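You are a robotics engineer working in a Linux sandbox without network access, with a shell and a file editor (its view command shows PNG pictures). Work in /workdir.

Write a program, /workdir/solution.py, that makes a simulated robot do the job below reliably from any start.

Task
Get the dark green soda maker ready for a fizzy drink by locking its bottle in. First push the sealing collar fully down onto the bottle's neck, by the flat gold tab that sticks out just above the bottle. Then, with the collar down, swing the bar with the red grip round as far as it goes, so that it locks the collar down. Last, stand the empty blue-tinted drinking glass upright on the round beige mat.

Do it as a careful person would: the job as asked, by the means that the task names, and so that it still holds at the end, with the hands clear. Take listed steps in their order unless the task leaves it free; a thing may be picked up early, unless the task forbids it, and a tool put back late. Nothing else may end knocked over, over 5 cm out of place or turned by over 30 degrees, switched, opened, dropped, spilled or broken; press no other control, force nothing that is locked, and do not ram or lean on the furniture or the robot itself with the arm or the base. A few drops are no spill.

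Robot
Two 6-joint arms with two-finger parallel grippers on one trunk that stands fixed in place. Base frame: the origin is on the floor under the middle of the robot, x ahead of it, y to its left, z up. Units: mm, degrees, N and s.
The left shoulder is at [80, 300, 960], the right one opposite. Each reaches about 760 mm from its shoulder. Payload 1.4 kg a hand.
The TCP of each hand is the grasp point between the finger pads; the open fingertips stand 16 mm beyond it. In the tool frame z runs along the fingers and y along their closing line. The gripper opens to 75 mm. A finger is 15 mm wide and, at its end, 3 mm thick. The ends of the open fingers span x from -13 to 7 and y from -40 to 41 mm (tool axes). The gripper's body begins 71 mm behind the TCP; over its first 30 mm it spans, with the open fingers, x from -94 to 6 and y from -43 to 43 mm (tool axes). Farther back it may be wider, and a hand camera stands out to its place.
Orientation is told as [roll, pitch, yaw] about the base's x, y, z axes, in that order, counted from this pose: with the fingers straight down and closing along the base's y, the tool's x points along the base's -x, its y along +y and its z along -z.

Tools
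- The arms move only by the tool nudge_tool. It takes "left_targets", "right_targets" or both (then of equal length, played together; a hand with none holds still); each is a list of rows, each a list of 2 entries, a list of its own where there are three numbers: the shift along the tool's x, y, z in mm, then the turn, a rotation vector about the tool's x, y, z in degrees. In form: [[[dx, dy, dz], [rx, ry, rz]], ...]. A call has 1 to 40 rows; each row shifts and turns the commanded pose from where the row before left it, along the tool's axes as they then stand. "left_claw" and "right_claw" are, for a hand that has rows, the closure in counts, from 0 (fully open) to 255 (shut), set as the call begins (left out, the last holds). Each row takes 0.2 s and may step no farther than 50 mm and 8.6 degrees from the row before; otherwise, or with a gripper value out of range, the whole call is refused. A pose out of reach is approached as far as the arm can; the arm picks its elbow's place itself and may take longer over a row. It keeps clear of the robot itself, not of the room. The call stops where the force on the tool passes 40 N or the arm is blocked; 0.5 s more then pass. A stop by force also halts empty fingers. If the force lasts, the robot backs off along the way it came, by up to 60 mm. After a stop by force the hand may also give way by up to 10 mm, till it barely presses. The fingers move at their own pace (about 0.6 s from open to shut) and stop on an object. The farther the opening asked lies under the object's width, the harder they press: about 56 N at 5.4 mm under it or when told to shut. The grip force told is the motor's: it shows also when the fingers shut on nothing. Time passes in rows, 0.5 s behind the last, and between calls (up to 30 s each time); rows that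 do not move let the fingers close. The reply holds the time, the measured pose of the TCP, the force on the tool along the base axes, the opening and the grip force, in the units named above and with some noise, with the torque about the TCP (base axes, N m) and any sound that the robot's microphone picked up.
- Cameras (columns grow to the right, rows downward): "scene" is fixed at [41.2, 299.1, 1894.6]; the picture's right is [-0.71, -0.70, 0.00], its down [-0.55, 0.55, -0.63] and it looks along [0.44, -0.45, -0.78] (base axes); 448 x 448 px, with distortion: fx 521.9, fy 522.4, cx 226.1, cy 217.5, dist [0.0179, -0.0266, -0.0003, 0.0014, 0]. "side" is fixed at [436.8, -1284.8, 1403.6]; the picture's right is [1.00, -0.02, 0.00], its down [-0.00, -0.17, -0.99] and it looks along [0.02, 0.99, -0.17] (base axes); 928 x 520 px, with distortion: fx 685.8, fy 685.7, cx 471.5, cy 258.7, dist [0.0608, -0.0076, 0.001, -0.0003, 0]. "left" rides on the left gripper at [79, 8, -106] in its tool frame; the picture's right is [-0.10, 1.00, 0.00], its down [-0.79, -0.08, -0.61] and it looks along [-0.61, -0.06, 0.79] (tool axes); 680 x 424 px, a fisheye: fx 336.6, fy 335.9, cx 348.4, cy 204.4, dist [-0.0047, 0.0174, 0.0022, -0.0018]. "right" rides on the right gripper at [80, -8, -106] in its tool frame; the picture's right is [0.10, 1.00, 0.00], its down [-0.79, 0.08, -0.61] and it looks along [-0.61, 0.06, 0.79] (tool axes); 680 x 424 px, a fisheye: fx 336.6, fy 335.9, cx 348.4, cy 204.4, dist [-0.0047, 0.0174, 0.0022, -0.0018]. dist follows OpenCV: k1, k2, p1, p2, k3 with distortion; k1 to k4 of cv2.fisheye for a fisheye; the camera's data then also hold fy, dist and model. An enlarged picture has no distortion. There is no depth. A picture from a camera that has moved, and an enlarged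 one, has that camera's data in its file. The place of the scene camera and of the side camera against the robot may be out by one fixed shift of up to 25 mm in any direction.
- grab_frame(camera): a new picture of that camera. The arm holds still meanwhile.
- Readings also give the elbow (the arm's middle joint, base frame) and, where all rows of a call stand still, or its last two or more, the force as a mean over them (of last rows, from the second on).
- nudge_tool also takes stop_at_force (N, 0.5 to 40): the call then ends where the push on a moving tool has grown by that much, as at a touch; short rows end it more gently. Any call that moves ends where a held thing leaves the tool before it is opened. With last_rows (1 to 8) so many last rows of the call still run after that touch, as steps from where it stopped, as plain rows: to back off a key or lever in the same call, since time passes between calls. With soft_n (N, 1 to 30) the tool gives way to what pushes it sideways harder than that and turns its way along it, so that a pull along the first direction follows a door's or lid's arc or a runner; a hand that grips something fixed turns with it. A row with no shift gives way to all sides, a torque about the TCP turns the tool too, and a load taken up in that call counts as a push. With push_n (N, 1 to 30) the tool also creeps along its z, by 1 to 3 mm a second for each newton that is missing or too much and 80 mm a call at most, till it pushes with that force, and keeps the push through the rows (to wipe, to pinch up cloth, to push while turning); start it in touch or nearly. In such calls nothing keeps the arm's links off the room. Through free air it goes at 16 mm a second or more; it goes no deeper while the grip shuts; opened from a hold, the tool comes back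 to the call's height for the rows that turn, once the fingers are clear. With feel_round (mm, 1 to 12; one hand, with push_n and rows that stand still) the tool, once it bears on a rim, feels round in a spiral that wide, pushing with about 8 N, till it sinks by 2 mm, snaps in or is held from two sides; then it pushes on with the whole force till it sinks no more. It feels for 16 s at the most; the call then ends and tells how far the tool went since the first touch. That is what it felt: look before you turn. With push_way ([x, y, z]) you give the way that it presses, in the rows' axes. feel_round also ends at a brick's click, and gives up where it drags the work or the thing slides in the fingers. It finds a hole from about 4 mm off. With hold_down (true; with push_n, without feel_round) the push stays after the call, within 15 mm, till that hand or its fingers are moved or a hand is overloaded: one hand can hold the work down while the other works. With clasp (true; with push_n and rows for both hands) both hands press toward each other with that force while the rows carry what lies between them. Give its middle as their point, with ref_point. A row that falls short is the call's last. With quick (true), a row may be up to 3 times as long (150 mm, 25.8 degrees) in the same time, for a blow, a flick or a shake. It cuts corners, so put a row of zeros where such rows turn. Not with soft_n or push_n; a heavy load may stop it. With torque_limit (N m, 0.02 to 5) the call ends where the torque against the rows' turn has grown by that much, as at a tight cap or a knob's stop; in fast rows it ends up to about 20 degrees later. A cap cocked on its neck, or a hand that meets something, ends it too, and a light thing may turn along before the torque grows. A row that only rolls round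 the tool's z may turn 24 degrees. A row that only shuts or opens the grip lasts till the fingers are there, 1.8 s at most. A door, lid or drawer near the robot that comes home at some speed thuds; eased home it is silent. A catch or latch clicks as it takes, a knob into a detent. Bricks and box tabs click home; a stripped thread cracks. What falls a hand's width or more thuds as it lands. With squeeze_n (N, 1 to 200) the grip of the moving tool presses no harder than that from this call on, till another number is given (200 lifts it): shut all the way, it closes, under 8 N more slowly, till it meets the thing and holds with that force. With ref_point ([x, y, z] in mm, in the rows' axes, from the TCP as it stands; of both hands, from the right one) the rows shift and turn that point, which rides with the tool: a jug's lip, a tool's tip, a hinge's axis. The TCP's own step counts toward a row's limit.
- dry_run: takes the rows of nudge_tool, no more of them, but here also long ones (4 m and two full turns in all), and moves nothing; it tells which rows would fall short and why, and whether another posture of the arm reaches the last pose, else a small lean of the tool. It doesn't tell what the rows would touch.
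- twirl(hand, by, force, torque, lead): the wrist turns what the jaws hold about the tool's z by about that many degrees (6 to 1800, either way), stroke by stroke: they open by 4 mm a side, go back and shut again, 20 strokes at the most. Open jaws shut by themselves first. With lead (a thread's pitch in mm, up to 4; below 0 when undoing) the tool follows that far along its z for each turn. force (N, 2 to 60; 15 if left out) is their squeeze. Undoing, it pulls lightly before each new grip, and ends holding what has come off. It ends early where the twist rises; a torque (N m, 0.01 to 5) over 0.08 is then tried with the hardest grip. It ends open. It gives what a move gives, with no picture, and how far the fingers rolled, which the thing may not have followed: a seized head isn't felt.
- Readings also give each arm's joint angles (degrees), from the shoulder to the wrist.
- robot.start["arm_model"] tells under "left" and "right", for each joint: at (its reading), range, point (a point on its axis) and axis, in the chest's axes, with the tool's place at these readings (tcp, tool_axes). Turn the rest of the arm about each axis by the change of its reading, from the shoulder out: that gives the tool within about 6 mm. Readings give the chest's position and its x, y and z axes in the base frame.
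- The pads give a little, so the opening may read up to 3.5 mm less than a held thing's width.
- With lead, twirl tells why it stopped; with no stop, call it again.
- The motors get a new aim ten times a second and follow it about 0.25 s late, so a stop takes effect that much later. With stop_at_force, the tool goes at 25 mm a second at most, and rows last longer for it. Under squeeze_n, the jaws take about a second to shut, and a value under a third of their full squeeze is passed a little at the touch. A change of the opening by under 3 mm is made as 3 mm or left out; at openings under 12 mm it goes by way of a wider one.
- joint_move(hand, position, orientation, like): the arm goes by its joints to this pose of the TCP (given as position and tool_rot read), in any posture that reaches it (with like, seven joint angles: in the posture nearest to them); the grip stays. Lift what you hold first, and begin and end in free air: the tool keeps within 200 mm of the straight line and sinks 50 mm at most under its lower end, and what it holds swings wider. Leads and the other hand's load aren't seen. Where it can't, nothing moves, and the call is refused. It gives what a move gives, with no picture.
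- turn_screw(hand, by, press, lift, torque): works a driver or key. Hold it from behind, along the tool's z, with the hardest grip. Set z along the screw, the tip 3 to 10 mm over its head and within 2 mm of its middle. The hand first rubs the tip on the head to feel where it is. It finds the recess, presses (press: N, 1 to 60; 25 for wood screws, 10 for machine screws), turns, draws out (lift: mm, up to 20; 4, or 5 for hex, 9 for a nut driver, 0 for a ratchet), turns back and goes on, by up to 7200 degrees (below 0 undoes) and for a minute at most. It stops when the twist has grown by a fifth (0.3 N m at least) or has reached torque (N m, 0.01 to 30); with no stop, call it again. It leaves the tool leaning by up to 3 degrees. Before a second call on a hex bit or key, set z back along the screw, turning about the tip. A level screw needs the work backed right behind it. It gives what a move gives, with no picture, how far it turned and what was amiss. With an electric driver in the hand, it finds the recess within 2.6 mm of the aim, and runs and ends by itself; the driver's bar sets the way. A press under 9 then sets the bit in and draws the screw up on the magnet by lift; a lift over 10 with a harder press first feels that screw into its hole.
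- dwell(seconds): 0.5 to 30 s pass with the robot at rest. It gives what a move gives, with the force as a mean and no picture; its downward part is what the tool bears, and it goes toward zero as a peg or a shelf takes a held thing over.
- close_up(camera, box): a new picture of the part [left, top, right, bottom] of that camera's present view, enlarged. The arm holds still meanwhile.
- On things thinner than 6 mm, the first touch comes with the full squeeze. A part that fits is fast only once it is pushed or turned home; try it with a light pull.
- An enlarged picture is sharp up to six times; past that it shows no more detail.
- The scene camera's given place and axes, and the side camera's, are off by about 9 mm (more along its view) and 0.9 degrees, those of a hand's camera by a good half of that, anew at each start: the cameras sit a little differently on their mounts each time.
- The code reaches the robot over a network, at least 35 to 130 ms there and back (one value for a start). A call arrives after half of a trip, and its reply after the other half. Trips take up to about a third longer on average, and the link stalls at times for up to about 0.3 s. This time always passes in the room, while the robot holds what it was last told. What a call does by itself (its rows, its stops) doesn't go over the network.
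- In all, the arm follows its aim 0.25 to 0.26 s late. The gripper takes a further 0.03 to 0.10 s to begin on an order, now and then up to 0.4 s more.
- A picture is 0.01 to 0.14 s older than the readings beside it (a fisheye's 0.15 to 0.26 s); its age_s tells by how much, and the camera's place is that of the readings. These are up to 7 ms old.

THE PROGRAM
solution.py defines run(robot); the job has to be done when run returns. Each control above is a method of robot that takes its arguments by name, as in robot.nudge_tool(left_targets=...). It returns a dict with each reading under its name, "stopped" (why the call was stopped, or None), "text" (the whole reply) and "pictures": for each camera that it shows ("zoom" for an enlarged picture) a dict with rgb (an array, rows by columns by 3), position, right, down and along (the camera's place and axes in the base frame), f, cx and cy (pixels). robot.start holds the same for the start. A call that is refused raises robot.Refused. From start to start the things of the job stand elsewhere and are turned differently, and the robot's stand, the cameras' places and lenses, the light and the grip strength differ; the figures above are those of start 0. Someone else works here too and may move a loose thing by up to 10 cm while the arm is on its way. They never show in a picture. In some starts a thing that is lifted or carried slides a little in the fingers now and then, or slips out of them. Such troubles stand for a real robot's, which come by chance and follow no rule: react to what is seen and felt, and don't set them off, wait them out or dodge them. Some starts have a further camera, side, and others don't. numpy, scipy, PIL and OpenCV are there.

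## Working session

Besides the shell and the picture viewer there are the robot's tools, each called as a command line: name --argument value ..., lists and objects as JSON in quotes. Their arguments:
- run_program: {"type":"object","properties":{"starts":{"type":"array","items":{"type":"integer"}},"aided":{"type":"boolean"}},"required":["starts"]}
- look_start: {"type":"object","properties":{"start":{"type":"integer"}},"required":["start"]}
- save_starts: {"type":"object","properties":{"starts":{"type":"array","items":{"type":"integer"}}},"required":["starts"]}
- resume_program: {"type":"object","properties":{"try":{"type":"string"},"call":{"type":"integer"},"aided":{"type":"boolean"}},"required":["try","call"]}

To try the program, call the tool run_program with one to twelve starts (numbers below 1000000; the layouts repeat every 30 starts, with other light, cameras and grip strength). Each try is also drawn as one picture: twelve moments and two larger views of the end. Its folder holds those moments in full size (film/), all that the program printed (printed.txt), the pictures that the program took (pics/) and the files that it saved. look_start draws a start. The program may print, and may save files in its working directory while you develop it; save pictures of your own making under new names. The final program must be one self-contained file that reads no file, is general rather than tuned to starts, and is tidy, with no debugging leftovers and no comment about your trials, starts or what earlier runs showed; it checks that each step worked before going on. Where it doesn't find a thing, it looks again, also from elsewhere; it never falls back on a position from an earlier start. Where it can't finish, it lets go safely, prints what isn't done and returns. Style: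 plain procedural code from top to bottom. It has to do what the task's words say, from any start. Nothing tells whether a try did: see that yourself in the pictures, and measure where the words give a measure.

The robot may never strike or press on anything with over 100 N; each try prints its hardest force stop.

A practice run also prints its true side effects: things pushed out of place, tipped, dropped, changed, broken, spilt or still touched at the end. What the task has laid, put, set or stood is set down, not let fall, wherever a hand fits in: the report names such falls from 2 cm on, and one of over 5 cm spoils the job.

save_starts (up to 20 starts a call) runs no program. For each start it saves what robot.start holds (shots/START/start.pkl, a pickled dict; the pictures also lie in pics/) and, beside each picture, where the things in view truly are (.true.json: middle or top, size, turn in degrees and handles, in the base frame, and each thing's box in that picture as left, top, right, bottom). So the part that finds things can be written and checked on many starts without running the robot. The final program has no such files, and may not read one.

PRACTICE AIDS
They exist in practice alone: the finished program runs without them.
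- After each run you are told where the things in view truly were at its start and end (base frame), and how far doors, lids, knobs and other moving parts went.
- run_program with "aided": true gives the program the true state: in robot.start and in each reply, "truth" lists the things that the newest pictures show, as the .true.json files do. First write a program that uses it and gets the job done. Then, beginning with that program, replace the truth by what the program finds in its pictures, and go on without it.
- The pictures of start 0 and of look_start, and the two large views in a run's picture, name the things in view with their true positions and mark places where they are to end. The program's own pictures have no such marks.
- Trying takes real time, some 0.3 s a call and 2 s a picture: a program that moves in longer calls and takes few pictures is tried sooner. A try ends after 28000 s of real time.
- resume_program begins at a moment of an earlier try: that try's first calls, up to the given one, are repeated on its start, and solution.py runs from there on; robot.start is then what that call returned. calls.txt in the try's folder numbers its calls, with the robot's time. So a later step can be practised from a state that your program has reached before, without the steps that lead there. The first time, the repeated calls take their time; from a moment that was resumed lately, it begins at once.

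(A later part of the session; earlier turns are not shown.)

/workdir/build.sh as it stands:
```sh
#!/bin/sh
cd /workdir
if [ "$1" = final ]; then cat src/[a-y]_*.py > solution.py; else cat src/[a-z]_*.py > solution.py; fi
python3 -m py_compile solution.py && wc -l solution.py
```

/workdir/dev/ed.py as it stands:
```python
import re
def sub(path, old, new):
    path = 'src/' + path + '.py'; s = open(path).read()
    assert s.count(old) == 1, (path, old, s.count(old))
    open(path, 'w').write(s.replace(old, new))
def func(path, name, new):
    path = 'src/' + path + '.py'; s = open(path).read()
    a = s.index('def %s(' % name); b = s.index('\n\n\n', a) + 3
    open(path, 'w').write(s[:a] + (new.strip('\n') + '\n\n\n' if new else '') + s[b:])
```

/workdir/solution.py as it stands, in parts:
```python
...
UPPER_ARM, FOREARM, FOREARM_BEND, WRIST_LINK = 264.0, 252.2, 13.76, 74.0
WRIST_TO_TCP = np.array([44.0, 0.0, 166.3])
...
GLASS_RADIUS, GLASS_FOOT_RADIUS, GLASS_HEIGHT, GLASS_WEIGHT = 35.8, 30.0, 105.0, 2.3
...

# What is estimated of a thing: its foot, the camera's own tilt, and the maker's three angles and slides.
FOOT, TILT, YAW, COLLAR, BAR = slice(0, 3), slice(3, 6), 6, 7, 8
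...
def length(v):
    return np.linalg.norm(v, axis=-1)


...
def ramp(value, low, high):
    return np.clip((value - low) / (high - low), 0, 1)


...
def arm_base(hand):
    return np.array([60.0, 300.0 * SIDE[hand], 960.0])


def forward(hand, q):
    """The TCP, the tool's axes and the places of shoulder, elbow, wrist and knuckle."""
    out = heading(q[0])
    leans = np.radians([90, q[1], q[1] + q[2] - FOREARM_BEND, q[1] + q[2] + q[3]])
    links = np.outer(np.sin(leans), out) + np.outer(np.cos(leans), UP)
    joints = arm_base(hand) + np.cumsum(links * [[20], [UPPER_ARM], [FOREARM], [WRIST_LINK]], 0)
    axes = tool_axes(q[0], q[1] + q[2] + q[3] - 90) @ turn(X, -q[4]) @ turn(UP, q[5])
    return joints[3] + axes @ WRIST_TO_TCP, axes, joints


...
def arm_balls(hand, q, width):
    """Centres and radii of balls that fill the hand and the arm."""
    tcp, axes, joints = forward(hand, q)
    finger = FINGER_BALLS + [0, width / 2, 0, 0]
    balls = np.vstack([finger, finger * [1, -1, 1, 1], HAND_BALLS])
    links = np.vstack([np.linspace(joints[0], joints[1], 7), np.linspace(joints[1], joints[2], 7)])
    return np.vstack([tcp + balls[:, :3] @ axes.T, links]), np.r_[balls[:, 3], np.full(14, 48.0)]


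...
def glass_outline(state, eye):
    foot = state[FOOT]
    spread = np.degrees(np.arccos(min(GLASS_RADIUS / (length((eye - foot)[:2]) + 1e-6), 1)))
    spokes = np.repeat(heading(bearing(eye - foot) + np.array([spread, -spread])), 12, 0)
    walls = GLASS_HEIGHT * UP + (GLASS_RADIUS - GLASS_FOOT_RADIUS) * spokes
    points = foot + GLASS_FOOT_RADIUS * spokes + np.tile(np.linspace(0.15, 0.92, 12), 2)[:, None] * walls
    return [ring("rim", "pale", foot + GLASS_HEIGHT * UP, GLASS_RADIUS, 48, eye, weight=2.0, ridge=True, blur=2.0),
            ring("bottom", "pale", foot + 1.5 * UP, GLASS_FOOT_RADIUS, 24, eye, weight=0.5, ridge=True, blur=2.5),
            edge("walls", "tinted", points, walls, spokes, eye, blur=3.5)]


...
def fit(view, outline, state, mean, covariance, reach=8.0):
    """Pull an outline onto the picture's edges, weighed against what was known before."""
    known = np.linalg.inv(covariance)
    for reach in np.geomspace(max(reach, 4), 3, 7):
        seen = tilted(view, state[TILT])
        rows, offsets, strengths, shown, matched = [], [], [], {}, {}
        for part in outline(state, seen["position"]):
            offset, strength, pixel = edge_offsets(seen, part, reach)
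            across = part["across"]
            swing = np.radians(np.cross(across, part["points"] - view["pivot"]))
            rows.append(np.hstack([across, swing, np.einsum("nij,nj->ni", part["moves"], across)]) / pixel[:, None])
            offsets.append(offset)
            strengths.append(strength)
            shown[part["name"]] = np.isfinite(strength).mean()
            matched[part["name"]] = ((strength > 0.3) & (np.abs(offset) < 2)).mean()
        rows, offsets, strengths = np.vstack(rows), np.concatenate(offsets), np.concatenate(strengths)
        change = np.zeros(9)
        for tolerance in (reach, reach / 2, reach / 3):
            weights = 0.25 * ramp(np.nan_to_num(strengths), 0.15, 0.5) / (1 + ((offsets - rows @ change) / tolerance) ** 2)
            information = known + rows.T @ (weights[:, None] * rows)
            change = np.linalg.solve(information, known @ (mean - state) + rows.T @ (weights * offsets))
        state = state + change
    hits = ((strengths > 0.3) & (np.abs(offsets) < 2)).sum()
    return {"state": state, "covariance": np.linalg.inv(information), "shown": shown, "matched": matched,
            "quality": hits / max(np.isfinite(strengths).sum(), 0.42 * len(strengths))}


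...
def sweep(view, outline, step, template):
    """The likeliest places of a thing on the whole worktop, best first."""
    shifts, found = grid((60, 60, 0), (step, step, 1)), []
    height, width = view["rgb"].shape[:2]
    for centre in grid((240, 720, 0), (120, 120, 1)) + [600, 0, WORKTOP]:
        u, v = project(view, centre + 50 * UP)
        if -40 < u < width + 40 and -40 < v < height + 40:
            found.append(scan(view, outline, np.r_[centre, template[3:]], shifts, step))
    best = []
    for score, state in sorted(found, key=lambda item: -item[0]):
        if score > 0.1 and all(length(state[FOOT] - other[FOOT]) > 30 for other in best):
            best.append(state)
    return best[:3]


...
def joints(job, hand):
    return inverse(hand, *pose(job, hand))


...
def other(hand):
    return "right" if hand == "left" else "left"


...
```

```bash
cd /workdir && python3 - <<'E'
exec(open('dev/ed.py').read())
sub('b_geom','''    joints = arm_base(hand) + np.cumsum(links * [[20], [UPPER_ARM], [FOREARM], [WRIST_LINK]], 0)
''','''    places = arm_base(hand) + np.cumsum(links * [[20], [UPPER_ARM], [FOREARM], [WRIST_LINK]], 0)
''')
sub('b_geom','return joints[3] + axes @ WRIST_TO_TCP, axes, joints','return places[3] + axes @ WRIST_TO_TCP, axes, places')
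sub('b_geom','''    tcp, axes, joints = forward(hand, q)
''','''    tcp, axes, (shoulder, elbow, wrist, _) = forward(hand, q)
''')
sub('b_geom','np.linspace(joints[0], joints[1], 7), np.linspace(joints[1], joints[2], 7)','np.linspace(shoulder, elbow, 7), np.linspace(elbow, wrist, 7)')
sub('c_vision','''    spread = np.degrees(np.arccos(min(GLASS_RADIUS''','''    flank = np.degrees(np.arccos(min(GLASS_RADIUS''')
sub('c_vision','np.array([spread, -spread])','np.array([flank, -flank])')
sub('c_vision','all(length(state[FOOT] - other[FOOT]) > 30 for other in best)','all(length(state[FOOT] - better[FOOT]) > 30 for better in best)')
sub('c_vision','''        change = np.zeros(9)
        for tolerance in (reach, reach / 2, reach / 3):
            weights = 0.25 * ramp(np.nan_to_num(strengths), 0.15, 0.5) / (1 + ((offsets - rows @ change) / tolerance) ** 2)
''','''        change, trust = np.zeros(9), 0.25 * ramp(np.nan_to_num(strengths), 0.15, 0.5)
        for tolerance in (reach, reach / 2, reach / 3):
            weights = trust / (1 + ((offsets - rows @ change) / tolerance) ** 2)
''')
sub('a_head',"# What is estimated of a thing: its foot, the camera's own tilt, and the maker's three angles and slides.","# A thing's state: its foot, the tilt of the camera that saw it, and the maker's yaw, collar and bar.")
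E
./build.sh final; awk 'length > 120 {print FILENAME": "FNR": "length}' solution.py; tail -c 200 solution.py | cat -A | tail -5; python3 -m pycodestyle --max-line-length=120 solution.py 2>&1 | head
```

```text
1248 solution.py
        print(f"Not done: {', '.join(steps)} ({trouble}).")$
        for hand in SIDE:$
            withdraw(job, hand)$
$
$
python3.13: No module named pycodestyle
```

```bash
cd /workdir && cat > build.sh <<'E'
#!/bin/sh
cd /workdir
if [ "$1" = final ]; then printf '%s\n' "$(cat src/[a-y]_*.py)" > solution.py; else cat src/[a-z]_*.py > solution.py; fi
python3 -m py_compile solution.py && wc -l solution.py
E
./build.sh
```

```text
1290 solution.py
```

run_program --starts '[203,204,206,207,209,210,211,212,214,215,216,218]'

```text
start 203: the program ran to its end; ended at 169 s after 126 calls; force stops 0; side effects: none; picture: runs/027_start203/film.png
truly, at the start (base frame, mm): soda maker sealing collar middle [611.0, 100.0, 1187.0], slid to 0.3 (shut 0.0, open 8.0); soda maker lock bar middle [624.0, 41.0, 1194.0], turned to 0.0 degrees (shut 0.0, open 40.0); water glass middle [499.0, 243.0, 988.0], turned -72.0 degrees; round table mat middle [550.0, -65.0, 937.0], turned 88.0 degrees; back ring switch middle [472.0, 335.0, 944.0], turned to -8.0 degrees (shut -8.0, open 8.0); back ring plus button middle [473.0, 367.0, 941.0], slid to -0.0 (shut 0.0, open 2.0); back ring minus button middle [473.0, 427.0, 941.0], slid to -0.0 (shut 0.0, open 2.0); front ring plus button middle [473.0, 517.0, 941.0], slid to -0.0 (shut 0.0, open 2.0); front ring minus button middle [473.0, 577.0, 941.0], slid to -0.0 (shut 0.0, open 2.0); front ring switch middle [472.0, 609.0, 944.0], turned to -8.0 degrees (shut -8.0, open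 8.0); soda bottle middle [630.0, 100.0, 1062.0], turned -90.0 degrees; cutlery drawer middle [533.0, 440.0, 756.0], slid to 0.0 (shut 0.0, open 377.0); soda maker middle [673.0, 100.0, 1092.0], turned -90.0 degrees; soda maker gas button middle [640.0, 100.0, 1253.0], slid to -0.0 (shut 0.0, open 2.0)
truly, at the end (base frame, mm): soda maker sealing collar middle [611.0, 100.0, 1179.0], slid to 8.0 (shut 0.0, open 8.0); soda maker lock bar middle [611.0, 78.0, 1194.0], turned to 40.0 degrees (shut 0.0, open 40.0); water glass middle [557.0, -67.0, 992.0], turned -82.0 degrees; round table mat middle [550.0, -65.0, 937.0], turned 88.0 degrees; back ring switch middle [472.0, 335.0, 944.0], turned to -8.0 degrees (shut -8.0, open 8.0); back ring plus button middle [473.0, 367.0, 941.0], slid to -0.0 (shut 0.0, open 2.0); back ring minus button middle [473.0, 427.0, 941.0], slid to -0.0 (shut 0.0, open 2.0); front ring plus button middle [473.0, 517.0, 941.0], slid to -0.0 (shut 0.0, open 2.0); soda bottle middle [630.0, 100.0, 1062.0], turned -90.0 degrees; coffee capsule lid middle [709.0, -250.0, 1161.0], turned to -0.0 degrees (shut 0.0, open 92.0); soda maker gas button middle [640.0, 100.0, 1254.0], slid to -0.0 (shut 0.0, open 2.0)
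truly, parts that move: soda maker sealing collar slides from 0 (shut) to 8 (open) mm: 0.3 at the start, 0.3 to 8 on the way, 8 at the end; soda maker lock bar turns from 0 (shut) to 40 (open) degrees: 0 at the start, 0 to 40 on the way, 40 at the end; back ring switch turns from -8 (shut) to 8 (open) degrees: -8 at the start, -8 to -8 on the way, -8 at the end; back ring plus button slides from 0 (shut) to 2 (open) mm: -0 at the start, -0 to -0 on the way, -0 at the end; back ring minus button slides from 0 (shut) to 2 (open) mm: -0 at the start, -0 to -0 on the way, -0 at the end; front ring plus button slides from 0 (shut) to 2 (open) mm: -0 at the start, -0 to -0 on the way, -0 at the end; front ring minus button slides from 0 (shut) to 2 (open) mm: -0 at the start, -0 to -0 on the way, -0 at the end; front ring switch turns from -8 (shut) to 8 (open) degrees: -8 at the start, -8 to -8 on the way, -8 at the end
The bottle is locked in and the glass stands on the mat.

start 204: the program ran to its end; ended at 156 s after 123 calls; force stops 0; side effects: none; picture: runs/027_start204/film.png
truly, at the start (base frame, mm): soda maker sealing collar middle [661.0, 450.0, 1187.0], slid to 0.3 (shut 0.0, open 8.0); soda maker lock bar middle [674.0, 391.0, 1194.0], turned to 0.0 degrees (shut 0.0, open 40.0); water glass middle [587.0, 611.0, 988.0], turned 98.0 degrees; round table mat middle [594.0, 231.0, 937.0], turned -175.0 degrees; pan cupboard door middle [438.0, 270.0, 493.0], turned to 0.0 degrees (shut 0.0, open 90.0); sink cupboard left door middle [438.0, -139.0, 493.0], turned to 0.0 degrees (shut 0.0, open 90.0)
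truly, at the end (base frame, mm): soda maker sealing collar middle [661.0, 450.0, 1179.0], slid to 8.0 (shut 0.0, open 8.0); soda maker lock bar middle [660.0, 428.0, 1194.0], turned to 40.0 degrees (shut 0.0, open 40.0); water glass middle [585.0, 230.0, 992.0], turned 61.0 degrees; round table mat middle [594.0, 231.0, 937.0], turned -175.0 degrees; soda bottle middle [680.0, 450.0, 1062.0], turned -90.0 degrees; soda maker gas button middle [690.0, 450.0, 1254.0], slid to -0.0 (shut 0.0, open 2.0)
truly, parts that move: soda maker sealing collar slides from 0 (shut) to 8 (open) mm: 0.3 at the start, 0.3 to 8 on the way, 8 at the end; soda maker lock bar turns from 0 (shut) to 40 (open) degrees: 0 at the start, 0 to 40 on the way, 40 at the end; pan cupboard door turns from 0 (shut) to 90 (open) degrees: 0 at the start, 0 to 0 on the way, 0 at the end; sink cupboard left door turns from 0 (shut) to 90 (open) degrees: 0 at the start, 0 to 0 on the way, 0 at the end; soda maker gas button slides from 0 (shut) to 2 (open) mm: -0 at the start, -0 to -0 on the way, -0 at the end; coffee capsule lid turns from 0 (shut) to 92 (open) degrees: -0 at the start, -0 to -0 on the way, -0 at the end; back ring switch turns from -8 (shut) to 8 (open) degrees: -8 at the start, -8 to -8 on the way, -8 at the end; back ring plus button slides from 0 (shut) to 2 (open) mm: -0 at the start, -0 to -0 on the way, -0 at the end
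The bottle is locked in and the glass stands on the mat.

start 206: the program ran to its end; ended at 161 s after 118 calls; force stops 0; side effects: none; picture: runs/027_start206/film.png
truly, at the start (base frame, mm): soda maker sealing collar middle [611.0, 100.0, 1187.0], slid to 0.3 (shut 0.0, open 8.0); soda maker lock bar middle [624.0, 41.0, 1194.0], turned to 0.0 degrees (shut 0.0, open 40.0); water glass middle [598.0, 277.0, 988.0], turned 108.0 degrees; round table mat middle [522.0, -106.0, 937.0], turned 14.0 degrees; back ring switch middle [472.0, 335.0, 944.0], turned to -8.0 degrees (shut -8.0, open 8.0); back ring plus button middle [473.0, 367.0, 941.0], slid to -0.0 (shut 0.0, open 2.0); back ring minus button middle [473.0, 427.0, 941.0], slid to -0.0 (shut 0.0, open 2.0); front ring plus button middle [473.0, 517.0, 941.0], slid to -0.0 (shut 0.0, open 2.0); front ring minus button middle [473.0, 577.0, 941.0], slid to -0.0 (shut 0.0, open 2.0); front ring switch middle [472.0, 609.0, 944.0], turned to -8.0 degrees (shut -8.0, open 8.0); soda bottle middle [630.0, 100.0, 1062.0], turned -90.0 degrees; cutlery drawer middle [533.0, 440.0, 756.0], slid to 0.0 (shut 0.0, open 377.0); soda maker middle [673.0, 100.0, 1092.0], turned -90.0 degrees; soda maker gas button middle [640.0, 100.0, 1253.0], slid to -0.0 (shut 0.0, open 2.0)
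truly, at the end (base frame, mm): soda maker sealing collar middle [611.0, 102.0, 1179.0], slid to 8.0 (shut 0.0, open 8.0); soda maker lock bar middle [610.0, 80.0, 1194.0], turned to 40.0 degrees (shut 0.0, open 40.0); water glass middle [523.0, -108.0, 992.0], turned 70.0 degrees; round table mat middle [522.0, -106.0, 937.0], turned 14.0 degrees; back ring switch middle [472.0, 335.0, 944.0], turned to -8.0 degrees (shut -8.0, open 8.0); back ring plus button middle [473.0, 367.0, 941.0], slid to -0.0 (shut 0.0, open 2.0); back ring minus button middle [473.0, 427.0, 941.0], slid to -0.0 (shut 0.0, open 2.0); front ring plus button middle [473.0, 517.0, 941.0], slid to -0.0 (shut 0.0, open 2.0); front ring minus button middle [473.0, 577.0, 941.0], slid to -0.0 (shut 0.0, open 2.0); front ring switch middle [472.0, 609.0, 944.0], turned to -8.0 degrees (shut -8.0, open 8.0); coffee capsule lid middle [709.0, -250.0, 1161.0], turned to -0.0 degrees (shut 0.0, open 92.0); soda bottle middle [630.0, 102.0, 1062.0], turned -91.0 degrees; soda maker gas button middle [640.0, 102.0, 1254.0], slid to -0.0 (shut 0.0, open 2.0)
truly, parts that move: soda maker sealing collar slides from 0 (shut) to 8 (open) mm: 0.3 at the start, 0.3 to 8 on the way, 8 at the end; soda maker lock bar turns from 0 (shut) to 40 (open) degrees: 0 at the start, 0 to 40 on the way, 40 at the end; back ring switch turns from -8 (shut) to 8 (open) degrees: -8 at the start, -8 to -8 on the way, -8 at the end; back ring plus button slides from 0 (shut) to 2 (open) mm: -0 at the start, -0 to -0 on the way, -0 at the end; back ring minus button slides from 0 (shut) to 2 (open) mm: -0 at the start, -0 to -0 on the way, -0 at the end; front ring plus button slides from 0 (shut) to 2 (open) mm: -0 at the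 start, -0 to -0 on the way, -0 at the end; front ring minus button slides from 0 (shut) to 2 (open) mm: -0 at the start, -0 to -0 on the way, -0 at the end; front ring switch turns from -8 (shut) to 8 (open) degrees: -8 at the start, -8 to -8 on the way, -8 at the end
The bottle is locked in and the glass stands on the mat.

start 207: the program ran to its end; ended at 209 s after 159 calls; force stops 0; side effects: none; picture: runs/027_start207/film.png
truly, at the start (base frame, mm): soda maker sealing collar middle [611.0, 0.0, 1187.0], slid to 0.3 (shut 0.0, open 8.0); soda maker lock bar middle [624.0, -59.0, 1194.0], turned to 0.0 degrees (shut 0.0, open 40.0); water glass middle [662.0, 156.0, 988.0], turned 67.0 degrees; round table mat middle [680.0, -162.0, 937.0], turned -1.0 degrees; back ring minus button middle [473.0, 327.0, 941.0], slid to -0.0 (shut 0.0, open 2.0); back ring plus button middle [473.0, 267.0, 941.0], slid to -0.0 (shut 0.0, open 2.0); back ring switch middle [472.0, 235.0, 944.0], turned to -8.0 degrees (shut -8.0, open 8.0); front ring plus button middle [473.0, 417.0, 941.0], slid to -0.0 (shut 0.0, open 2.0); front ring minus button middle [473.0, 477.0, 941.0], slid to -0.0 (shut 0.0, open 2.0); front ring switch middle [472.0, 509.0, 944.0], turned to -8.0 degrees (shut -8.0, open 8.0); cutlery drawer middle [533.0, 340.0, 756.0], slid to 0.0 (shut 0.0, open 377.0); soda bottle middle [630.0, 0.0, 1062.0], turned -90.0 degrees
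truly, at the end (base frame, mm): soda maker sealing collar middle [611.0, 0.0, 1179.0], slid to 8.0 (shut 0.0, open 8.0); soda maker lock bar middle [610.0, -22.0, 1194.0], turned to 40.0 degrees (shut 0.0, open 40.0); water glass middle [676.0, -160.0, 992.0], turned 41.0 degrees; round table mat middle [680.0, -162.0, 937.0], turned -1.0 degrees; back ring minus button middle [473.0, 327.0, 941.0], slid to -0.0 (shut 0.0, open 2.0); back ring plus button middle [473.0, 267.0, 941.0], slid to -0.0 (shut 0.0, open 2.0); front ring plus button middle [473.0, 417.0, 941.0], slid to -0.0 (shut 0.0, open 2.0); back ring switch middle [472.0, 235.0, 944.0], turned to -8.0 degrees (shut -8.0, open 8.0); front ring minus button middle [473.0, 477.0, 941.0], slid to -0.0 (shut 0.0, open 2.0); front ring switch middle [472.0, 509.0, 944.0], turned to -8.0 degrees (shut -8.0, open 8.0); coffee capsule lid middle [709.0, -350.0, 1161.0], turned to -0.0 degrees (shut 0.0, open 92.0)
truly, parts that move: soda maker sealing collar slides from 0 (shut) to 8 (open) mm: 0.3 at the start, 0.3 to 8 on the way, 8 at the end; soda maker lock bar turns from 0 (shut) to 40 (open) degrees: 0 at the start, 0 to 40 on the way, 40 at the end; back ring minus button slides from 0 (shut) to 2 (open) mm: -0 at the start, -0 to -0 on the way, -0 at the end; back ring plus button slides from 0 (shut) to 2 (open) mm: -0 at the start, -0 to -0 on the way, -0 at the end; back ring switch turns from -8 (shut) to 8 (open) degrees: -8 at the start, -8 to -8 on the way, -8 at the end; front ring plus button slides from 0 (shut) to 2 (open) mm: -0 at the start, -0 to -0 on the way, -0 at the end; front ring minus button slides from 0 (shut) to 2 (open) mm: -0 at the start, -0 to -0 on the way, -0 at the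 end; front ring switch turns from -8 (shut) to 8 (open) degrees: -8 at the start, -8 to -8 on the way, -8 at the end
The bottle is locked in and the glass stands on the mat.

start 209: the program ran to its end; ended at 159 s after 123 calls; force stops 0; side effects: none; picture: runs/027_start209/film.png
truly, at the start (base frame, mm): soda maker sealing collar middle [561.0, -50.0, 1187.0], slid to 0.3 (shut 0.0, open 8.0); soda maker lock bar middle [574.0, -109.0, 1194.0], turned to 0.0 degrees (shut 0.0, open 40.0); water glass middle [566.0, 92.0, 988.0], turned -89.0 degrees; round table mat middle [449.0, -218.0, 937.0], turned -92.0 degrees; back ring minus button middle [423.0, 277.0, 941.0], slid to -0.0 (shut 0.0, open 2.0); front ring plus button middle [423.0, 367.0, 941.0], slid to -0.0 (shut 0.0, open 2.0); back ring plus button middle [423.0, 217.0, 941.0], slid to -0.0 (shut 0.0, open 2.0); back ring switch middle [422.0, 185.0, 944.0], turned to -8.0 degrees (shut -8.0, open 8.0); front ring minus button middle [423.0, 427.0, 941.0], slid to -0.0 (shut 0.0, open 2.0); front ring switch middle [422.0, 459.0, 944.0], turned to -8.0 degrees (shut -8.0, open 8.0); cutlery drawer middle [483.0, 290.0, 756.0], slid to 0.0 (shut 0.0, open 377.0); coffee capsule lid middle [659.0, -400.0, 1161.0], turned to -0.0 degrees (shut 0.0, open 92.0); soda bottle middle [580.0, -50.0, 1062.0], turned -90.0 degrees
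truly, at the end (base frame, mm): soda maker sealing collar middle [561.0, -49.0, 1179.0], slid to 8.0 (shut 0.0, open 8.0); soda maker lock bar middle [560.0, -71.0, 1194.0], turned to 40.0 degrees (shut 0.0, open 40.0); water glass middle [445.0, -220.0, 992.0], turned -122.0 degrees; round table mat middle [449.0, -218.0, 937.0], turned -92.0 degrees; front ring plus button middle [423.0, 367.0, 941.0], slid to -0.0 (shut 0.0, open 2.0); back ring minus button middle [423.0, 277.0, 941.0], slid to -0.0 (shut 0.0, open 2.0); front ring minus button middle [423.0, 427.0, 941.0], slid to -0.0 (shut 0.0, open 2.0); front ring switch middle [422.0, 459.0, 944.0], turned to -8.0 degrees (shut -8.0, open 8.0); back ring plus button middle [423.0, 217.0, 941.0], slid to -0.0 (shut 0.0, open 2.0); back ring switch middle [422.0, 185.0, 944.0], turned to -8.0 degrees (shut -8.0, open 8.0); coffee capsule lid middle [659.0, -400.0, 1161.0], turned to -0.0 degrees (shut 0.0, open 92.0); soda bottle middle [580.0, -49.0, 1062.0], turned -90.0 degrees; cutlery drawer middle [483.0, 290.0, 756.0], slid to 0.0 (shut 0.0, open 377.0); soda maker gas button middle [590.0, -49.0, 1253.0], slid to -0.0 (shut 0.0, open 2.0)
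truly, parts that move: soda maker sealing collar slides from 0 (shut) to 8 (open) mm: 0.3 at the start, 0.3 to 8 on the way, 8 at the end; soda maker lock bar turns from 0 (shut) to 40 (open) degrees: 0 at the start, 0 to 40 on the way, 40 at the end; back ring minus button slides from 0 (shut) to 2 (open) mm: -0 at the start, -0 to -0 on the way, -0 at the end; front ring plus button slides from 0 (shut) to 2 (open) mm: -0 at the start, -0 to -0 on the way, -0 at the end; back ring plus button slides from 0 (shut) to 2 (open) mm: -0 at the start, -0 to -0 on the way, -0 at the end; back ring switch turns from -8 (shut) to 8 (open) degrees: -8 at the start, -8 to -8 on the way, -8 at the end; front ring minus button slides from 0 (shut) to 2 (open) mm: -0 at the start, -0 to -0 on the way, -0 at the end; front ring switch turns from -8 (shut) to 8 (open) degrees: -8 at the start, -8 to -8 on the way, -8 at the end
The bottle is locked in and the glass stands on the mat.

start 210: the program ran to its end; ended at 166 s after 121 calls; force stops 0; side effects: none; picture: runs/027_start210/film.png
truly, at the start (base frame, mm): soda maker sealing collar middle [611.0, 100.0, 1187.0], slid to 0.3 (shut 0.0, open 8.0); soda maker lock bar middle [624.0, 41.0, 1194.0], turned to 0.0 degrees (shut 0.0, open 40.0); water glass middle [557.0, 224.0, 988.0], turned 16.0 degrees; round table mat middle [507.0, -129.0, 937.0], turned 95.0 degrees; back ring switch middle [472.0, 335.0, 944.0], turned to -8.0 degrees (shut -8.0, open 8.0); back ring plus button middle [473.0, 367.0, 941.0], slid to -0.0 (shut 0.0, open 2.0); back ring minus button middle [473.0, 427.0, 941.0], slid to -0.0 (shut 0.0, open 2.0); front ring plus button middle [473.0, 517.0, 941.0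], slid to -0.0 (shut 0.0, open 2.0); front ring minus button middle [473.0, 577.0, 941.0], slid to -0.0 (shut 0.0, open 2.0); front ring switch middle [472.0, 609.0, 944.0], turned to -8.0 degrees (shut -8.0, open 8.0); soda bottle middle [630.0, 100.0, 1062.0], turned -90.0 degrees; cutlery drawer middle [533.0, 440.0, 756.0], slid to 0.0 (shut 0.0, open 377.0); soda maker middle [673.0, 100.0, 1092.0], turned -90.0 degrees; soda maker gas button middle [640.0, 100.0, 1253.0], slid to -0.0 (shut 0.0, open 2.0)
truly, at the end (base frame, mm): soda maker sealing collar middle [611.0, 101.0, 1179.0], slid to 8.0 (shut 0.0, open 8.0); soda maker lock bar middle [610.0, 79.0, 1194.0], turned to 40.0 degrees (shut 0.0, open 40.0); water glass middle [506.0, -134.0, 992.0], turned -12.0 degrees; round table mat middle [507.0, -129.0, 937.0], turned 95.0 degrees; back ring switch middle [472.0, 335.0, 944.0], turned to -8.0 degrees (shut -8.0, open 8.0); back ring plus button middle [473.0, 367.0, 941.0], slid to -0.0 (shut 0.0, open 2.0); back ring minus button middle [473.0, 427.0, 941.0], slid to -0.0 (shut 0.0, open 2.0); front ring plus button middle [473.0, 517.0, 941.0], slid to -0.0 (shut 0.0, open 2.0); front ring minus button middle [473.0, 577.0, 941.0], slid to -0.0 (shut 0.0, open 2.0); front ring switch middle [472.0, 609.0, 944.0], turned to -8.0 degrees (shut -8.0, open 8.0); coffee capsule lid middle [709.0, -250.0, 1161.0], turned to -0.0 degrees (shut 0.0, open 92.0); soda bottle middle [630.0, 101.0, 1062.0], turned -90.0 degrees; soda maker gas button middle [640.0, 101.0, 1254.0], slid to -0.0 (shut 0.0, open 2.0)
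truly, parts that move: soda maker sealing collar slides from 0 (shut) to 8 (open) mm: 0.3 at the start, 0.3 to 8 on the way, 8 at the end; soda maker lock bar turns from 0 (shut) to 40 (open) degrees: 0 at the start, 0 to 40 on the way, 40 at the end; back ring switch turns from -8 (shut) to 8 (open) degrees: -8 at the start, -8 to -8 on the way, -8 at the end; back ring plus button slides from 0 (shut) to 2 (open) mm: -0 at the start, -0 to -0 on the way, -0 at the end; back ring minus button slides from 0 (shut) to 2 (open) mm: -0 at the start, -0 to -0 on the way, -0 at the end; front ring plus button slides from 0 (shut) to 2 (open) mm: -0 at the start, -0 to -0 on the way, -0 at the end; front ring minus button slides from 0 (shut) to 2 (open) mm: -0 at the start, -0 to -0 on the way, -0 at the end; front ring switch turns from -8 (shut) to 8 (open) degrees: -8 at the start, -8 to -8 on the way, -8 at the end
The bottle is locked in and the glass stands on the mat.

start 211: the program ran to its end; ended at 213 s after 154 calls; force stops 0; side effects: none; picture: runs/027_start211/film.png
truly, at the start (base frame, mm): soda maker sealing collar middle [611.0, 100.0, 1187.0], slid to 0.3 (shut 0.0, open 8.0); soda maker lock bar middle [624.0, 41.0, 1194.0], turned to 0.0 degrees (shut 0.0, open 40.0); water glass middle [557.0, 234.0, 988.0], turned -21.0 degrees; round table mat middle [685.0, -66.0, 937.0], turned 98.0 degrees; back ring switch middle [472.0, 335.0, 944.0], turned to -8.0 degrees (shut -8.0, open 8.0); back ring plus button middle [473.0, 367.0, 941.0], slid to -0.0 (shut 0.0, open 2.0); back ring minus button middle [473.0, 427.0, 941.0], slid to -0.0 (shut 0.0, open 2.0); front ring plus button middle [473.0, 517.0, 941.0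], slid to -0.0 (shut 0.0, open 2.0); front ring minus button middle [473.0, 577.0, 941.0], slid to -0.0 (shut 0.0, open 2.0); front ring switch middle [472.0, 609.0, 944.0], turned to -8.0 degrees (shut -8.0, open 8.0); soda bottle middle [630.0, 100.0, 1062.0], turned -90.0 degrees; cutlery drawer middle [533.0, 440.0, 756.0], slid to 0.0 (shut 0.0, open 377.0); soda maker middle [673.0, 100.0, 1092.0], turned -90.0 degrees; soda maker gas button middle [640.0, 100.0, 1253.0], slid to -0.0 (shut 0.0, open 2.0)
truly, at the end (base frame, mm): soda maker sealing collar middle [611.0, 102.0, 1179.0], slid to 8.0 (shut 0.0, open 8.0); soda maker lock bar middle [610.0, 80.0, 1194.0], turned to 40.0 degrees (shut 0.0, open 40.0); water glass middle [693.0, -63.0, 992.0], turned -65.0 degrees; round table mat middle [685.0, -66.0, 937.0], turned 98.0 degrees; back ring switch middle [472.0, 335.0, 944.0], turned to -8.0 degrees (shut -8.0, open 8.0); back ring plus button middle [473.0, 367.0, 941.0], slid to -0.0 (shut 0.0, open 2.0); back ring minus button middle [473.0, 427.0, 941.0], slid to -0.0 (shut 0.0, open 2.0); front ring plus button middle [473.0, 517.0, 941.0], slid to -0.0 (shut 0.0, open 2.0); front ring minus button middle [473.0, 577.0, 941.0], slid to -0.0 (shut 0.0, open 2.0); front ring switch middle [472.0, 609.0, 944.0], turned to -8.0 degrees (shut -8.0, open 8.0); soda bottle middle [630.0, 101.0, 1062.0], turned -91.0 degrees; coffee capsule lid middle [709.0, -250.0, 1161.0], turned to -0.0 degrees (shut 0.0, open 92.0); soda maker gas button middle [640.0, 101.0, 1253.0], slid to -0.0 (shut 0.0, open 2.0)
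truly, parts that move: soda maker sealing collar slides from 0 (shut) to 8 (open) mm: 0.3 at the start, 0.3 to 8 on the way, 8 at the end; soda maker lock bar turns from 0 (shut) to 40 (open) degrees: 0 at the start, 0 to 40 on the way, 40 at the end; back ring switch turns from -8 (shut) to 8 (open) degrees: -8 at the start, -8 to -8 on the way, -8 at the end; back ring plus button slides from 0 (shut) to 2 (open) mm: -0 at the start, -0 to -0 on the way, -0 at the end; back ring minus button slides from 0 (shut) to 2 (open) mm: -0 at the start, -0 to -0 on the way, -0 at the end; front ring plus button slides from 0 (shut) to 2 (open) mm: -0 at the start, -0 to -0 on the way, -0 at the end; front ring minus button slides from 0 (shut) to 2 (open) mm: -0 at the start, -0 to -0 on the way, -0 at the end; front ring switch turns from -8 (shut) to 8 (open) degrees: -8 at the start, -8 to -8 on the way, -8 at the end
The bottle is locked in and the glass stands on the mat.

start 212: the program ran to its end; ended at 156 s after 118 calls; force stops 0; side effects: none; picture: runs/027_start212/film.png
truly, at the start (base frame, mm): soda maker sealing collar middle [611.0, 200.0, 1187.0], slid to 0.3 (shut 0.0, open 8.0); soda maker lock bar middle [624.0, 141.0, 1194.0], turned to 0.0 degrees (shut 0.0, open 40.0); water glass middle [504.0, 315.0, 988.0], turned 48.0 degrees; round table mat middle [505.0, -28.0, 937.0], turned 97.0 degrees; back ring switch middle [472.0, 435.0, 944.0], turned to -8.0 degrees (shut -8.0, open 8.0); back ring plus button middle [473.0, 467.0, 941.0], slid to -0.0 (shut 0.0, open 2.0); soda bottle middle [630.0, 200.0, 1062.0], turned -90.0 degrees; back ring minus button middle [473.0, 527.0, 941.0], slid to -0.0 (shut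 0.0, open 2.0); soda maker middle [673.0, 200.0, 1092.0], turned -90.0 degrees; soda maker gas button middle [640.0, 200.0, 1253.0], slid to -0.0 (shut 0.0, open 2.0); front ring plus button middle [473.0, 617.0, 941.0], slid to -0.0 (shut 0.0, open 2.0)
truly, at the end (base frame, mm): soda maker sealing collar middle [611.0, 200.0, 1179.0], slid to 8.0 (shut 0.0, open 8.0); soda maker lock bar middle [610.0, 178.0, 1194.0], turned to 40.0 degrees (shut 0.0, open 40.0); water glass middle [501.0, -28.0, 992.0], turned 8.0 degrees; round table mat middle [505.0, -28.0, 937.0], turned 97.0 degrees; back ring switch middle [472.0, 435.0, 944.0], turned to -8.0 degrees (shut -8.0, open 8.0); back ring plus button middle [473.0, 467.0, 941.0], slid to -0.0 (shut 0.0, open 2.0); soda bottle middle [630.0, 200.0, 1062.0], turned -90.0 degrees; front ring plus button middle [473.0, 617.0, 941.0], slid to -0.0 (shut 0.0, open 2.0); soda maker gas button middle [640.0, 200.0, 1254.0], slid to -0.0 (shut 0.0, open 2.0); front ring minus button middle [473.0, 677.0, 941.0], slid to -0.0 (shut 0.0, open 2.0); soda maker middle [672.0, 200.0, 1092.0], turned -90.0 degrees
truly, parts that move: soda maker sealing collar slides from 0 (shut) to 8 (open) mm: 0.3 at the start, 0.3 to 8 on the way, 8 at the end; soda maker lock bar turns from 0 (shut) to 40 (open) degrees: 0 at the start, 0 to 40 on the way, 40 at the end; back ring switch turns from -8 (shut) to 8 (open) degrees: -8 at the start, -8 to -8 on the way, -8 at the end; back ring plus button slides from 0 (shut) to 2 (open) mm: -0 at the start, -0 to -0 on the way, -0 at the end; back ring minus button slides from 0 (shut) to 2 (open) mm: -0 at the start, -0 to -0 on the way, -0 at the end; soda maker gas button slides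 from 0 (shut) to 2 (open) mm: -0 at the start, -0 to -0 on the way, -0 at the end; front ring plus button slides from 0 (shut) to 2 (open) mm: -0 at the start, -0 to -0 on the way, -0 at the end; front ring minus button slides from 0 (shut) to 2 (open) mm: -0 at the start, -0 to -0 on the way, -0 at the end
The bottle is locked in and the glass stands on the mat.

start 214: the program ran to its end; ended at 250 s after 189 calls; force stops 0; side effects: none; picture: runs/027_start214/film.png
truly, at the start (base frame, mm): soda maker sealing collar middle [561.0, 50.0, 1187.0], slid to 0.3 (shut 0.0, open 8.0); soda maker lock bar middle [574.0, -9.0, 1194.0], turned to 0.0 degrees (shut 0.0, open 40.0); water glass middle [618.0, 189.0, 988.0], turned -132.0 degrees; round table mat middle [618.0, -113.0, 937.0], turned 92.0 degrees; back ring switch middle [422.0, 285.0, 944.0], turned to -8.0 degrees (shut -8.0, open 8.0); back ring plus button middle [423.0, 317.0, 941.0], slid to -0.0 (shut 0.0, open 2.0); back ring minus button middle [423.0, 377.0, 941.0], slid to -0.0 (shut 0.0, open 2.0); front ring plus button middle [423.0, 467.0, 941.0], slid to -0.0 (shut 0.0, open 2.0); front ring minus button middle [423.0, 527.0, 941.0], slid to -0.0 (shut 0.0, open 2.0); front ring switch middle [422.0, 559.0, 944.0], turned to -8.0 degrees (shut -8.0, open 8.0); cutlery drawer middle [483.0, 390.0, 756.0], slid to 0.0 (shut 0.0, open 377.0); soda bottle middle [580.0, 50.0, 1062.0], turned -90.0 degrees; soda maker middle [623.0, 50.0, 1092.0], turned -90.0 degrees; soda maker gas button middle [590.0, 50.0, 1253.0], slid to -0.0 (shut 0.0, open 2.0)
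truly, at the end (base frame, mm): soda maker sealing collar middle [561.0, 50.0, 1179.0], slid to 8.0 (shut 0.0, open 8.0); soda maker lock bar middle [560.0, 28.0, 1194.0], turned to 40.0 degrees (shut 0.0, open 40.0); water glass middle [616.0, -116.0, 992.0], turned -162.0 degrees; round table mat middle [618.0, -113.0, 937.0], turned 92.0 degrees; back ring plus button middle [423.0, 317.0, 941.0], slid to -0.0 (shut 0.0, open 2.0); back ring switch middle [422.0, 285.0, 944.0], turned to -8.0 degrees (shut -8.0, open 8.0); coffee capsule lid middle [659.0, -300.0, 1161.0], turned to -0.0 degrees (shut 0.0, open 92.0); soda bottle middle [580.0, 50.0, 1062.0], turned -90.0 degrees; soda maker gas button middle [590.0, 50.0, 1253.0], slid to -0.0 (shut 0.0, open 2.0); cutlery drawer middle [483.0, 390.0, 756.0], slid to 0.0 (shut 0.0, open 377.0)
truly, parts that move: soda maker sealing collar slides from 0 (shut) to 8 (open) mm: 0.3 at the start, 0.3 to 8 on the way, 8 at the end; soda maker lock bar turns from 0 (shut) to 40 (open) degrees: 0 at the start, 0 to 40 on the way, 40 at the end; back ring switch turns from -8 (shut) to 8 (open) degrees: -8 at the start, -8 to -8 on the way, -8 at the end; back ring plus button slides from 0 (shut) to 2 (open) mm: -0 at the start, -0 to -0 on the way, -0 at the end; back ring minus button slides from 0 (shut) to 2 (open) mm: -0 at the start, -0 to -0 on the way, -0 at the end; front ring plus button slides from 0 (shut) to 2 (open) mm: -0 at the start, -0 to -0 on the way, -0 at the end; front ring minus button slides from 0 (shut) to 2 (open) mm: -0 at the start, -0 to -0 on the way, -0 at the end; front ring switch turns from -8 (shut) to 8 (open) degrees: -8 at the start, -8 to -8 on the way, -8 at the end
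The bottle is locked in and the glass stands on the mat.

start 215: the program ran to its end; ended at 157 s after 125 calls; force stops 0; side effects: none; picture: runs/027_start215/film.png
truly, at the start (base frame, mm): soda maker sealing collar middle [661.0, 350.0, 1187.0], slid to 0.3 (shut 0.0, open 8.0); soda maker lock bar middle [674.0, 291.0, 1194.0], turned to 0.0 degrees (shut 0.0, open 40.0); water glass middle [547.0, 483.0, 988.0], turned 110.0 degrees; round table mat middle [535.0, 144.0, 937.0], turned 123.0 degrees; back ring switch middle [522.0, 585.0, 944.0], turned to -8.0 degrees (shut -8.0, open 8.0); sink cupboard left door middle [438.0, -239.0, 493.0], turned to 0.0 degrees (shut 0.0, open 90.0); pan cupboard door middle [438.0, 170.0, 493.0], turned to 0.0 degrees (shut 0.0, open 90.0); soda bottle middle [680.0, 350.0, 1062.0], turned -90.0 degrees; back ring plus button middle [523.0, 617.0, 941.0], slid to -0.0 (shut 0.0, open 2.0)
truly, at the end (base frame, mm): soda maker sealing collar middle [661.0, 350.0, 1179.0], slid to 8.0 (shut 0.0, open 8.0); soda maker lock bar middle [660.0, 328.0, 1194.0], turned to 40.0 degrees (shut 0.0, open 40.0); water glass middle [536.0, 146.0, 992.0], turned 67.0 degrees; round table mat middle [535.0, 144.0, 937.0], turned 123.0 degrees; back ring switch middle [522.0, 585.0, 944.0], turned to -8.0 degrees (shut -8.0, open 8.0); soda bottle middle [680.0, 350.0, 1062.0], turned -90.0 degrees; back ring plus button middle [523.0, 617.0, 941.0], slid to -0.0 (shut 0.0, open 2.0); soda maker gas button middle [690.0, 350.0, 1253.0], slid to -0.0 (shut 0.0, open 2.0)
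truly, parts that move: soda maker sealing collar slides from 0 (shut) to 8 (open) mm: 0.3 at the start, 0.3 to 8 on the way, 8 at the end; soda maker lock bar turns from 0 (shut) to 40 (open) degrees: 0 at the start, 0 to 40 on the way, 40 at the end; back ring switch turns from -8 (shut) to 8 (open) degrees: -8 at the start, -8 to -8 on the way, -8 at the end; sink cupboard left door turns from 0 (shut) to 90 (open) degrees: 0 at the start, 0 to 0 on the way, 0 at the end; pan cupboard door turns from 0 (shut) to 90 (open) degrees: 0 at the start, 0 to 0 on the way, 0 at the end; back ring plus button slides from 0 (shut) to 2 (open) mm: -0 at the start, -0 to -0 on the way, -0 at the end; soda maker gas button slides from 0 (shut) to 2 (open) mm: -0 at the start, -0 to -0 on the way, -0 at the end; coffee capsule lid turns from 0 (shut) to 92 (open) degrees: -0 at the start, -0 to -0 on the way, -0 at the end
The bottle is locked in and the glass stands on the mat.

start 216: the program ran to its end; ended at 212 s after 157 calls; force stops 0; side effects: none; picture: runs/027_start216/film.png
truly, at the start (base frame, mm): soda maker sealing collar middle [561.0, 50.0, 1187.0], slid to 0.3 (shut 0.0, open 8.0); soda maker lock bar middle [574.0, -9.0, 1194.0], turned to 0.0 degrees (shut 0.0, open 40.0); water glass middle [645.0, 208.0, 988.0], turned -151.0 degrees; round table mat middle [632.0, -135.0, 937.0], turned -179.0 degrees; back ring switch middle [422.0, 285.0, 944.0], turned to -8.0 degrees (shut -8.0, open 8.0); back ring plus button middle [423.0, 317.0, 941.0], slid to -0.0 (shut 0.0, open 2.0); back ring minus button middle [423.0, 377.0, 941.0], slid to -0.0 (shut 0.0, open 2.0); front ring plus button middle [423.0, 467.0, 941.0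], slid to -0.0 (shut 0.0, open 2.0); front ring minus button middle [423.0, 527.0, 941.0], slid to -0.0 (shut 0.0, open 2.0); front ring switch middle [422.0, 559.0, 944.0], turned to -8.0 degrees (shut -8.0, open 8.0); cutlery drawer middle [483.0, 390.0, 756.0], slid to 0.0 (shut 0.0, open 377.0); soda bottle middle [580.0, 50.0, 1062.0], turned -90.0 degrees; soda maker middle [623.0, 50.0, 1092.0], turned -90.0 degrees; soda maker gas button middle [590.0, 50.0, 1253.0], slid to -0.0 (shut 0.0, open 2.0)
truly, at the end (base frame, mm): soda maker sealing collar middle [561.0, 51.0, 1179.0], slid to 8.0 (shut 0.0, open 8.0); soda maker lock bar middle [560.0, 29.0, 1194.0], turned to 40.0 degrees (shut 0.0, open 40.0); water glass middle [627.0, -139.0, 992.0], turned 160.0 degrees; round table mat middle [632.0, -135.0, 937.0], turned -179.0 degrees; back ring plus button middle [423.0, 317.0, 941.0], slid to -0.0 (shut 0.0, open 2.0); back ring switch middle [422.0, 285.0, 944.0], turned to -8.0 degrees (shut -8.0, open 8.0); back ring minus button middle [423.0, 377.0, 941.0], slid to -0.0 (shut 0.0, open 2.0); front ring plus button middle [423.0, 467.0, 941.0], slid to -0.0 (shut 0.0, open 2.0); front ring minus button middle [423.0, 527.0, 941.0], slid to -0.0 (shut 0.0, open 2.0); front ring switch middle [422.0, 559.0, 944.0], turned to -8.0 degrees (shut -8.0, open 8.0); coffee capsule lid middle [659.0, -300.0, 1161.0], turned to -0.0 degrees (shut 0.0, open 92.0); soda bottle middle [580.0, 51.0, 1062.0], turned -90.0 degrees; cutlery drawer middle [483.0, 390.0, 756.0], slid to 0.0 (shut 0.0, open 377.0); soda maker gas button middle [590.0, 51.0, 1253.0], slid to -0.0 (shut 0.0, open 2.0)
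truly, parts that move: soda maker sealing collar slides from 0 (shut) to 8 (open) mm: 0.3 at the start, 0.3 to 8 on the way, 8 at the end; soda maker lock bar turns from 0 (shut) to 40 (open) degrees: 0 at the start, 0 to 40 on the way, 40 at the end; back ring switch turns from -8 (shut) to 8 (open) degrees: -8 at the start, -8 to -8 on the way, -8 at the end; back ring plus button slides from 0 (shut) to 2 (open) mm: -0 at the start, -0 to -0 on the way, -0 at the end; back ring minus button slides from 0 (shut) to 2 (open) mm: -0 at the start, -0 to -0 on the way, -0 at the end; front ring plus button slides from 0 (shut) to 2 (open) mm: -0 at the start, -0 to -0 on the way, -0 at the end; front ring minus button slides from 0 (shut) to 2 (open) mm: -0 at the start, -0 to -0 on the way, -0 at the end; front ring switch turns from -8 (shut) to 8 (open) degrees: -8 at the start, -8 to -8 on the way, -8 at the end
The bottle is locked in and the glass stands on the mat.

start 218: the program ran to its end; ended at 159 s after 119 calls; force stops 0; side effects: none; picture: runs/027_start218/film.png
truly, at the start (base frame, mm): soda maker sealing collar middle [561.0, 50.0, 1187.0], slid to 0.3 (shut 0.0, open 8.0); soda maker lock bar middle [574.0, -9.0, 1194.0], turned to 0.0 degrees (shut 0.0, open 40.0); water glass middle [535.0, 200.0, 988.0], turned -72.0 degrees; round table mat middle [423.0, -178.0, 937.0], turned 26.0 degrees; back ring switch middle [422.0, 285.0, 944.0], turned to -8.0 degrees (shut -8.0, open 8.0); back ring plus button middle [423.0, 317.0, 941.0], slid to -0.0 (shut 0.0, open 2.0); front ring plus button middle [423.0, 467.0, 941.0], slid to -0.0 (shut 0.0, open 2.0); front ring minus button middle [423.0, 527.0, 941.0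], slid to -0.0 (shut 0.0, open 2.0); front ring switch middle [422.0, 559.0, 944.0], turned to -8.0 degrees (shut -8.0, open 8.0); cutlery drawer middle [483.0, 390.0, 756.0], slid to 0.0 (shut 0.0, open 377.0); soda bottle middle [580.0, 50.0, 1062.0], turned -90.0 degrees; soda maker middle [623.0, 50.0, 1092.0], turned -90.0 degrees; soda maker gas button middle [590.0, 50.0, 1253.0], slid to -0.0 (shut 0.0, open 2.0)
truly, at the end (base frame, mm): soda maker sealing collar middle [561.0, 50.0, 1179.0], slid to 8.0 (shut 0.0, open 8.0); soda maker lock bar middle [560.0, 28.0, 1194.0], turned to 40.0 degrees (shut 0.0, open 40.0); water glass middle [423.0, -177.0, 992.0], turned -122.0 degrees; round table mat middle [423.0, -178.0, 937.0], turned 26.0 degrees; back ring plus button middle [423.0, 317.0, 941.0], slid to -0.0 (shut 0.0, open 2.0); back ring switch middle [422.0, 285.0, 944.0], turned to -8.0 degrees (shut -8.0, open 8.0); front ring switch middle [422.0, 559.0, 944.0], turned to -8.0 degrees (shut -8.0, open 8.0); coffee capsule lid middle [659.0, -300.0, 1161.0], turned to -0.0 degrees (shut 0.0, open 92.0); soda bottle middle [580.0, 50.0, 1062.0], turned -90.0 degrees; soda maker gas button middle [590.0, 50.0, 1254.0], slid to -0.0 (shut 0.0, open 2.0); cutlery drawer middle [483.0, 390.0, 756.0], slid to 0.0 (shut 0.0, open 377.0)
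truly, parts that move: soda maker sealing collar slides from 0 (shut) to 8 (open) mm: 0.3 at the start, 0.3 to 8 on the way, 8 at the end; soda maker lock bar turns from 0 (shut) to 40 (open) degrees: 0 at the start, 0 to 40 on the way, 40 at the end; back ring switch turns from -8 (shut) to 8 (open) degrees: -8 at the start, -8 to -8 on the way, -8 at the end; back ring plus button slides from 0 (shut) to 2 (open) mm: -0 at the start, -0 to -0 on the way, -0 at the end; front ring plus button slides from 0 (shut) to 2 (open) mm: -0 at the start, -0 to -0 on the way, -0 at the end; front ring minus button slides from 0 (shut) to 2 (open) mm: -0 at the start, -0 to -0 on the way, -0 at the end; front ring switch turns from -8 (shut) to 8 (open) degrees: -8 at the start, -8 to -8 on the way, -8 at the end; cutlery drawer slides from 0 (shut) to 377 (open) mm: 0 at the start, 0 to 0 on the way, 0 at the end
The bottle is locked in and the glass stands on the mat.
```

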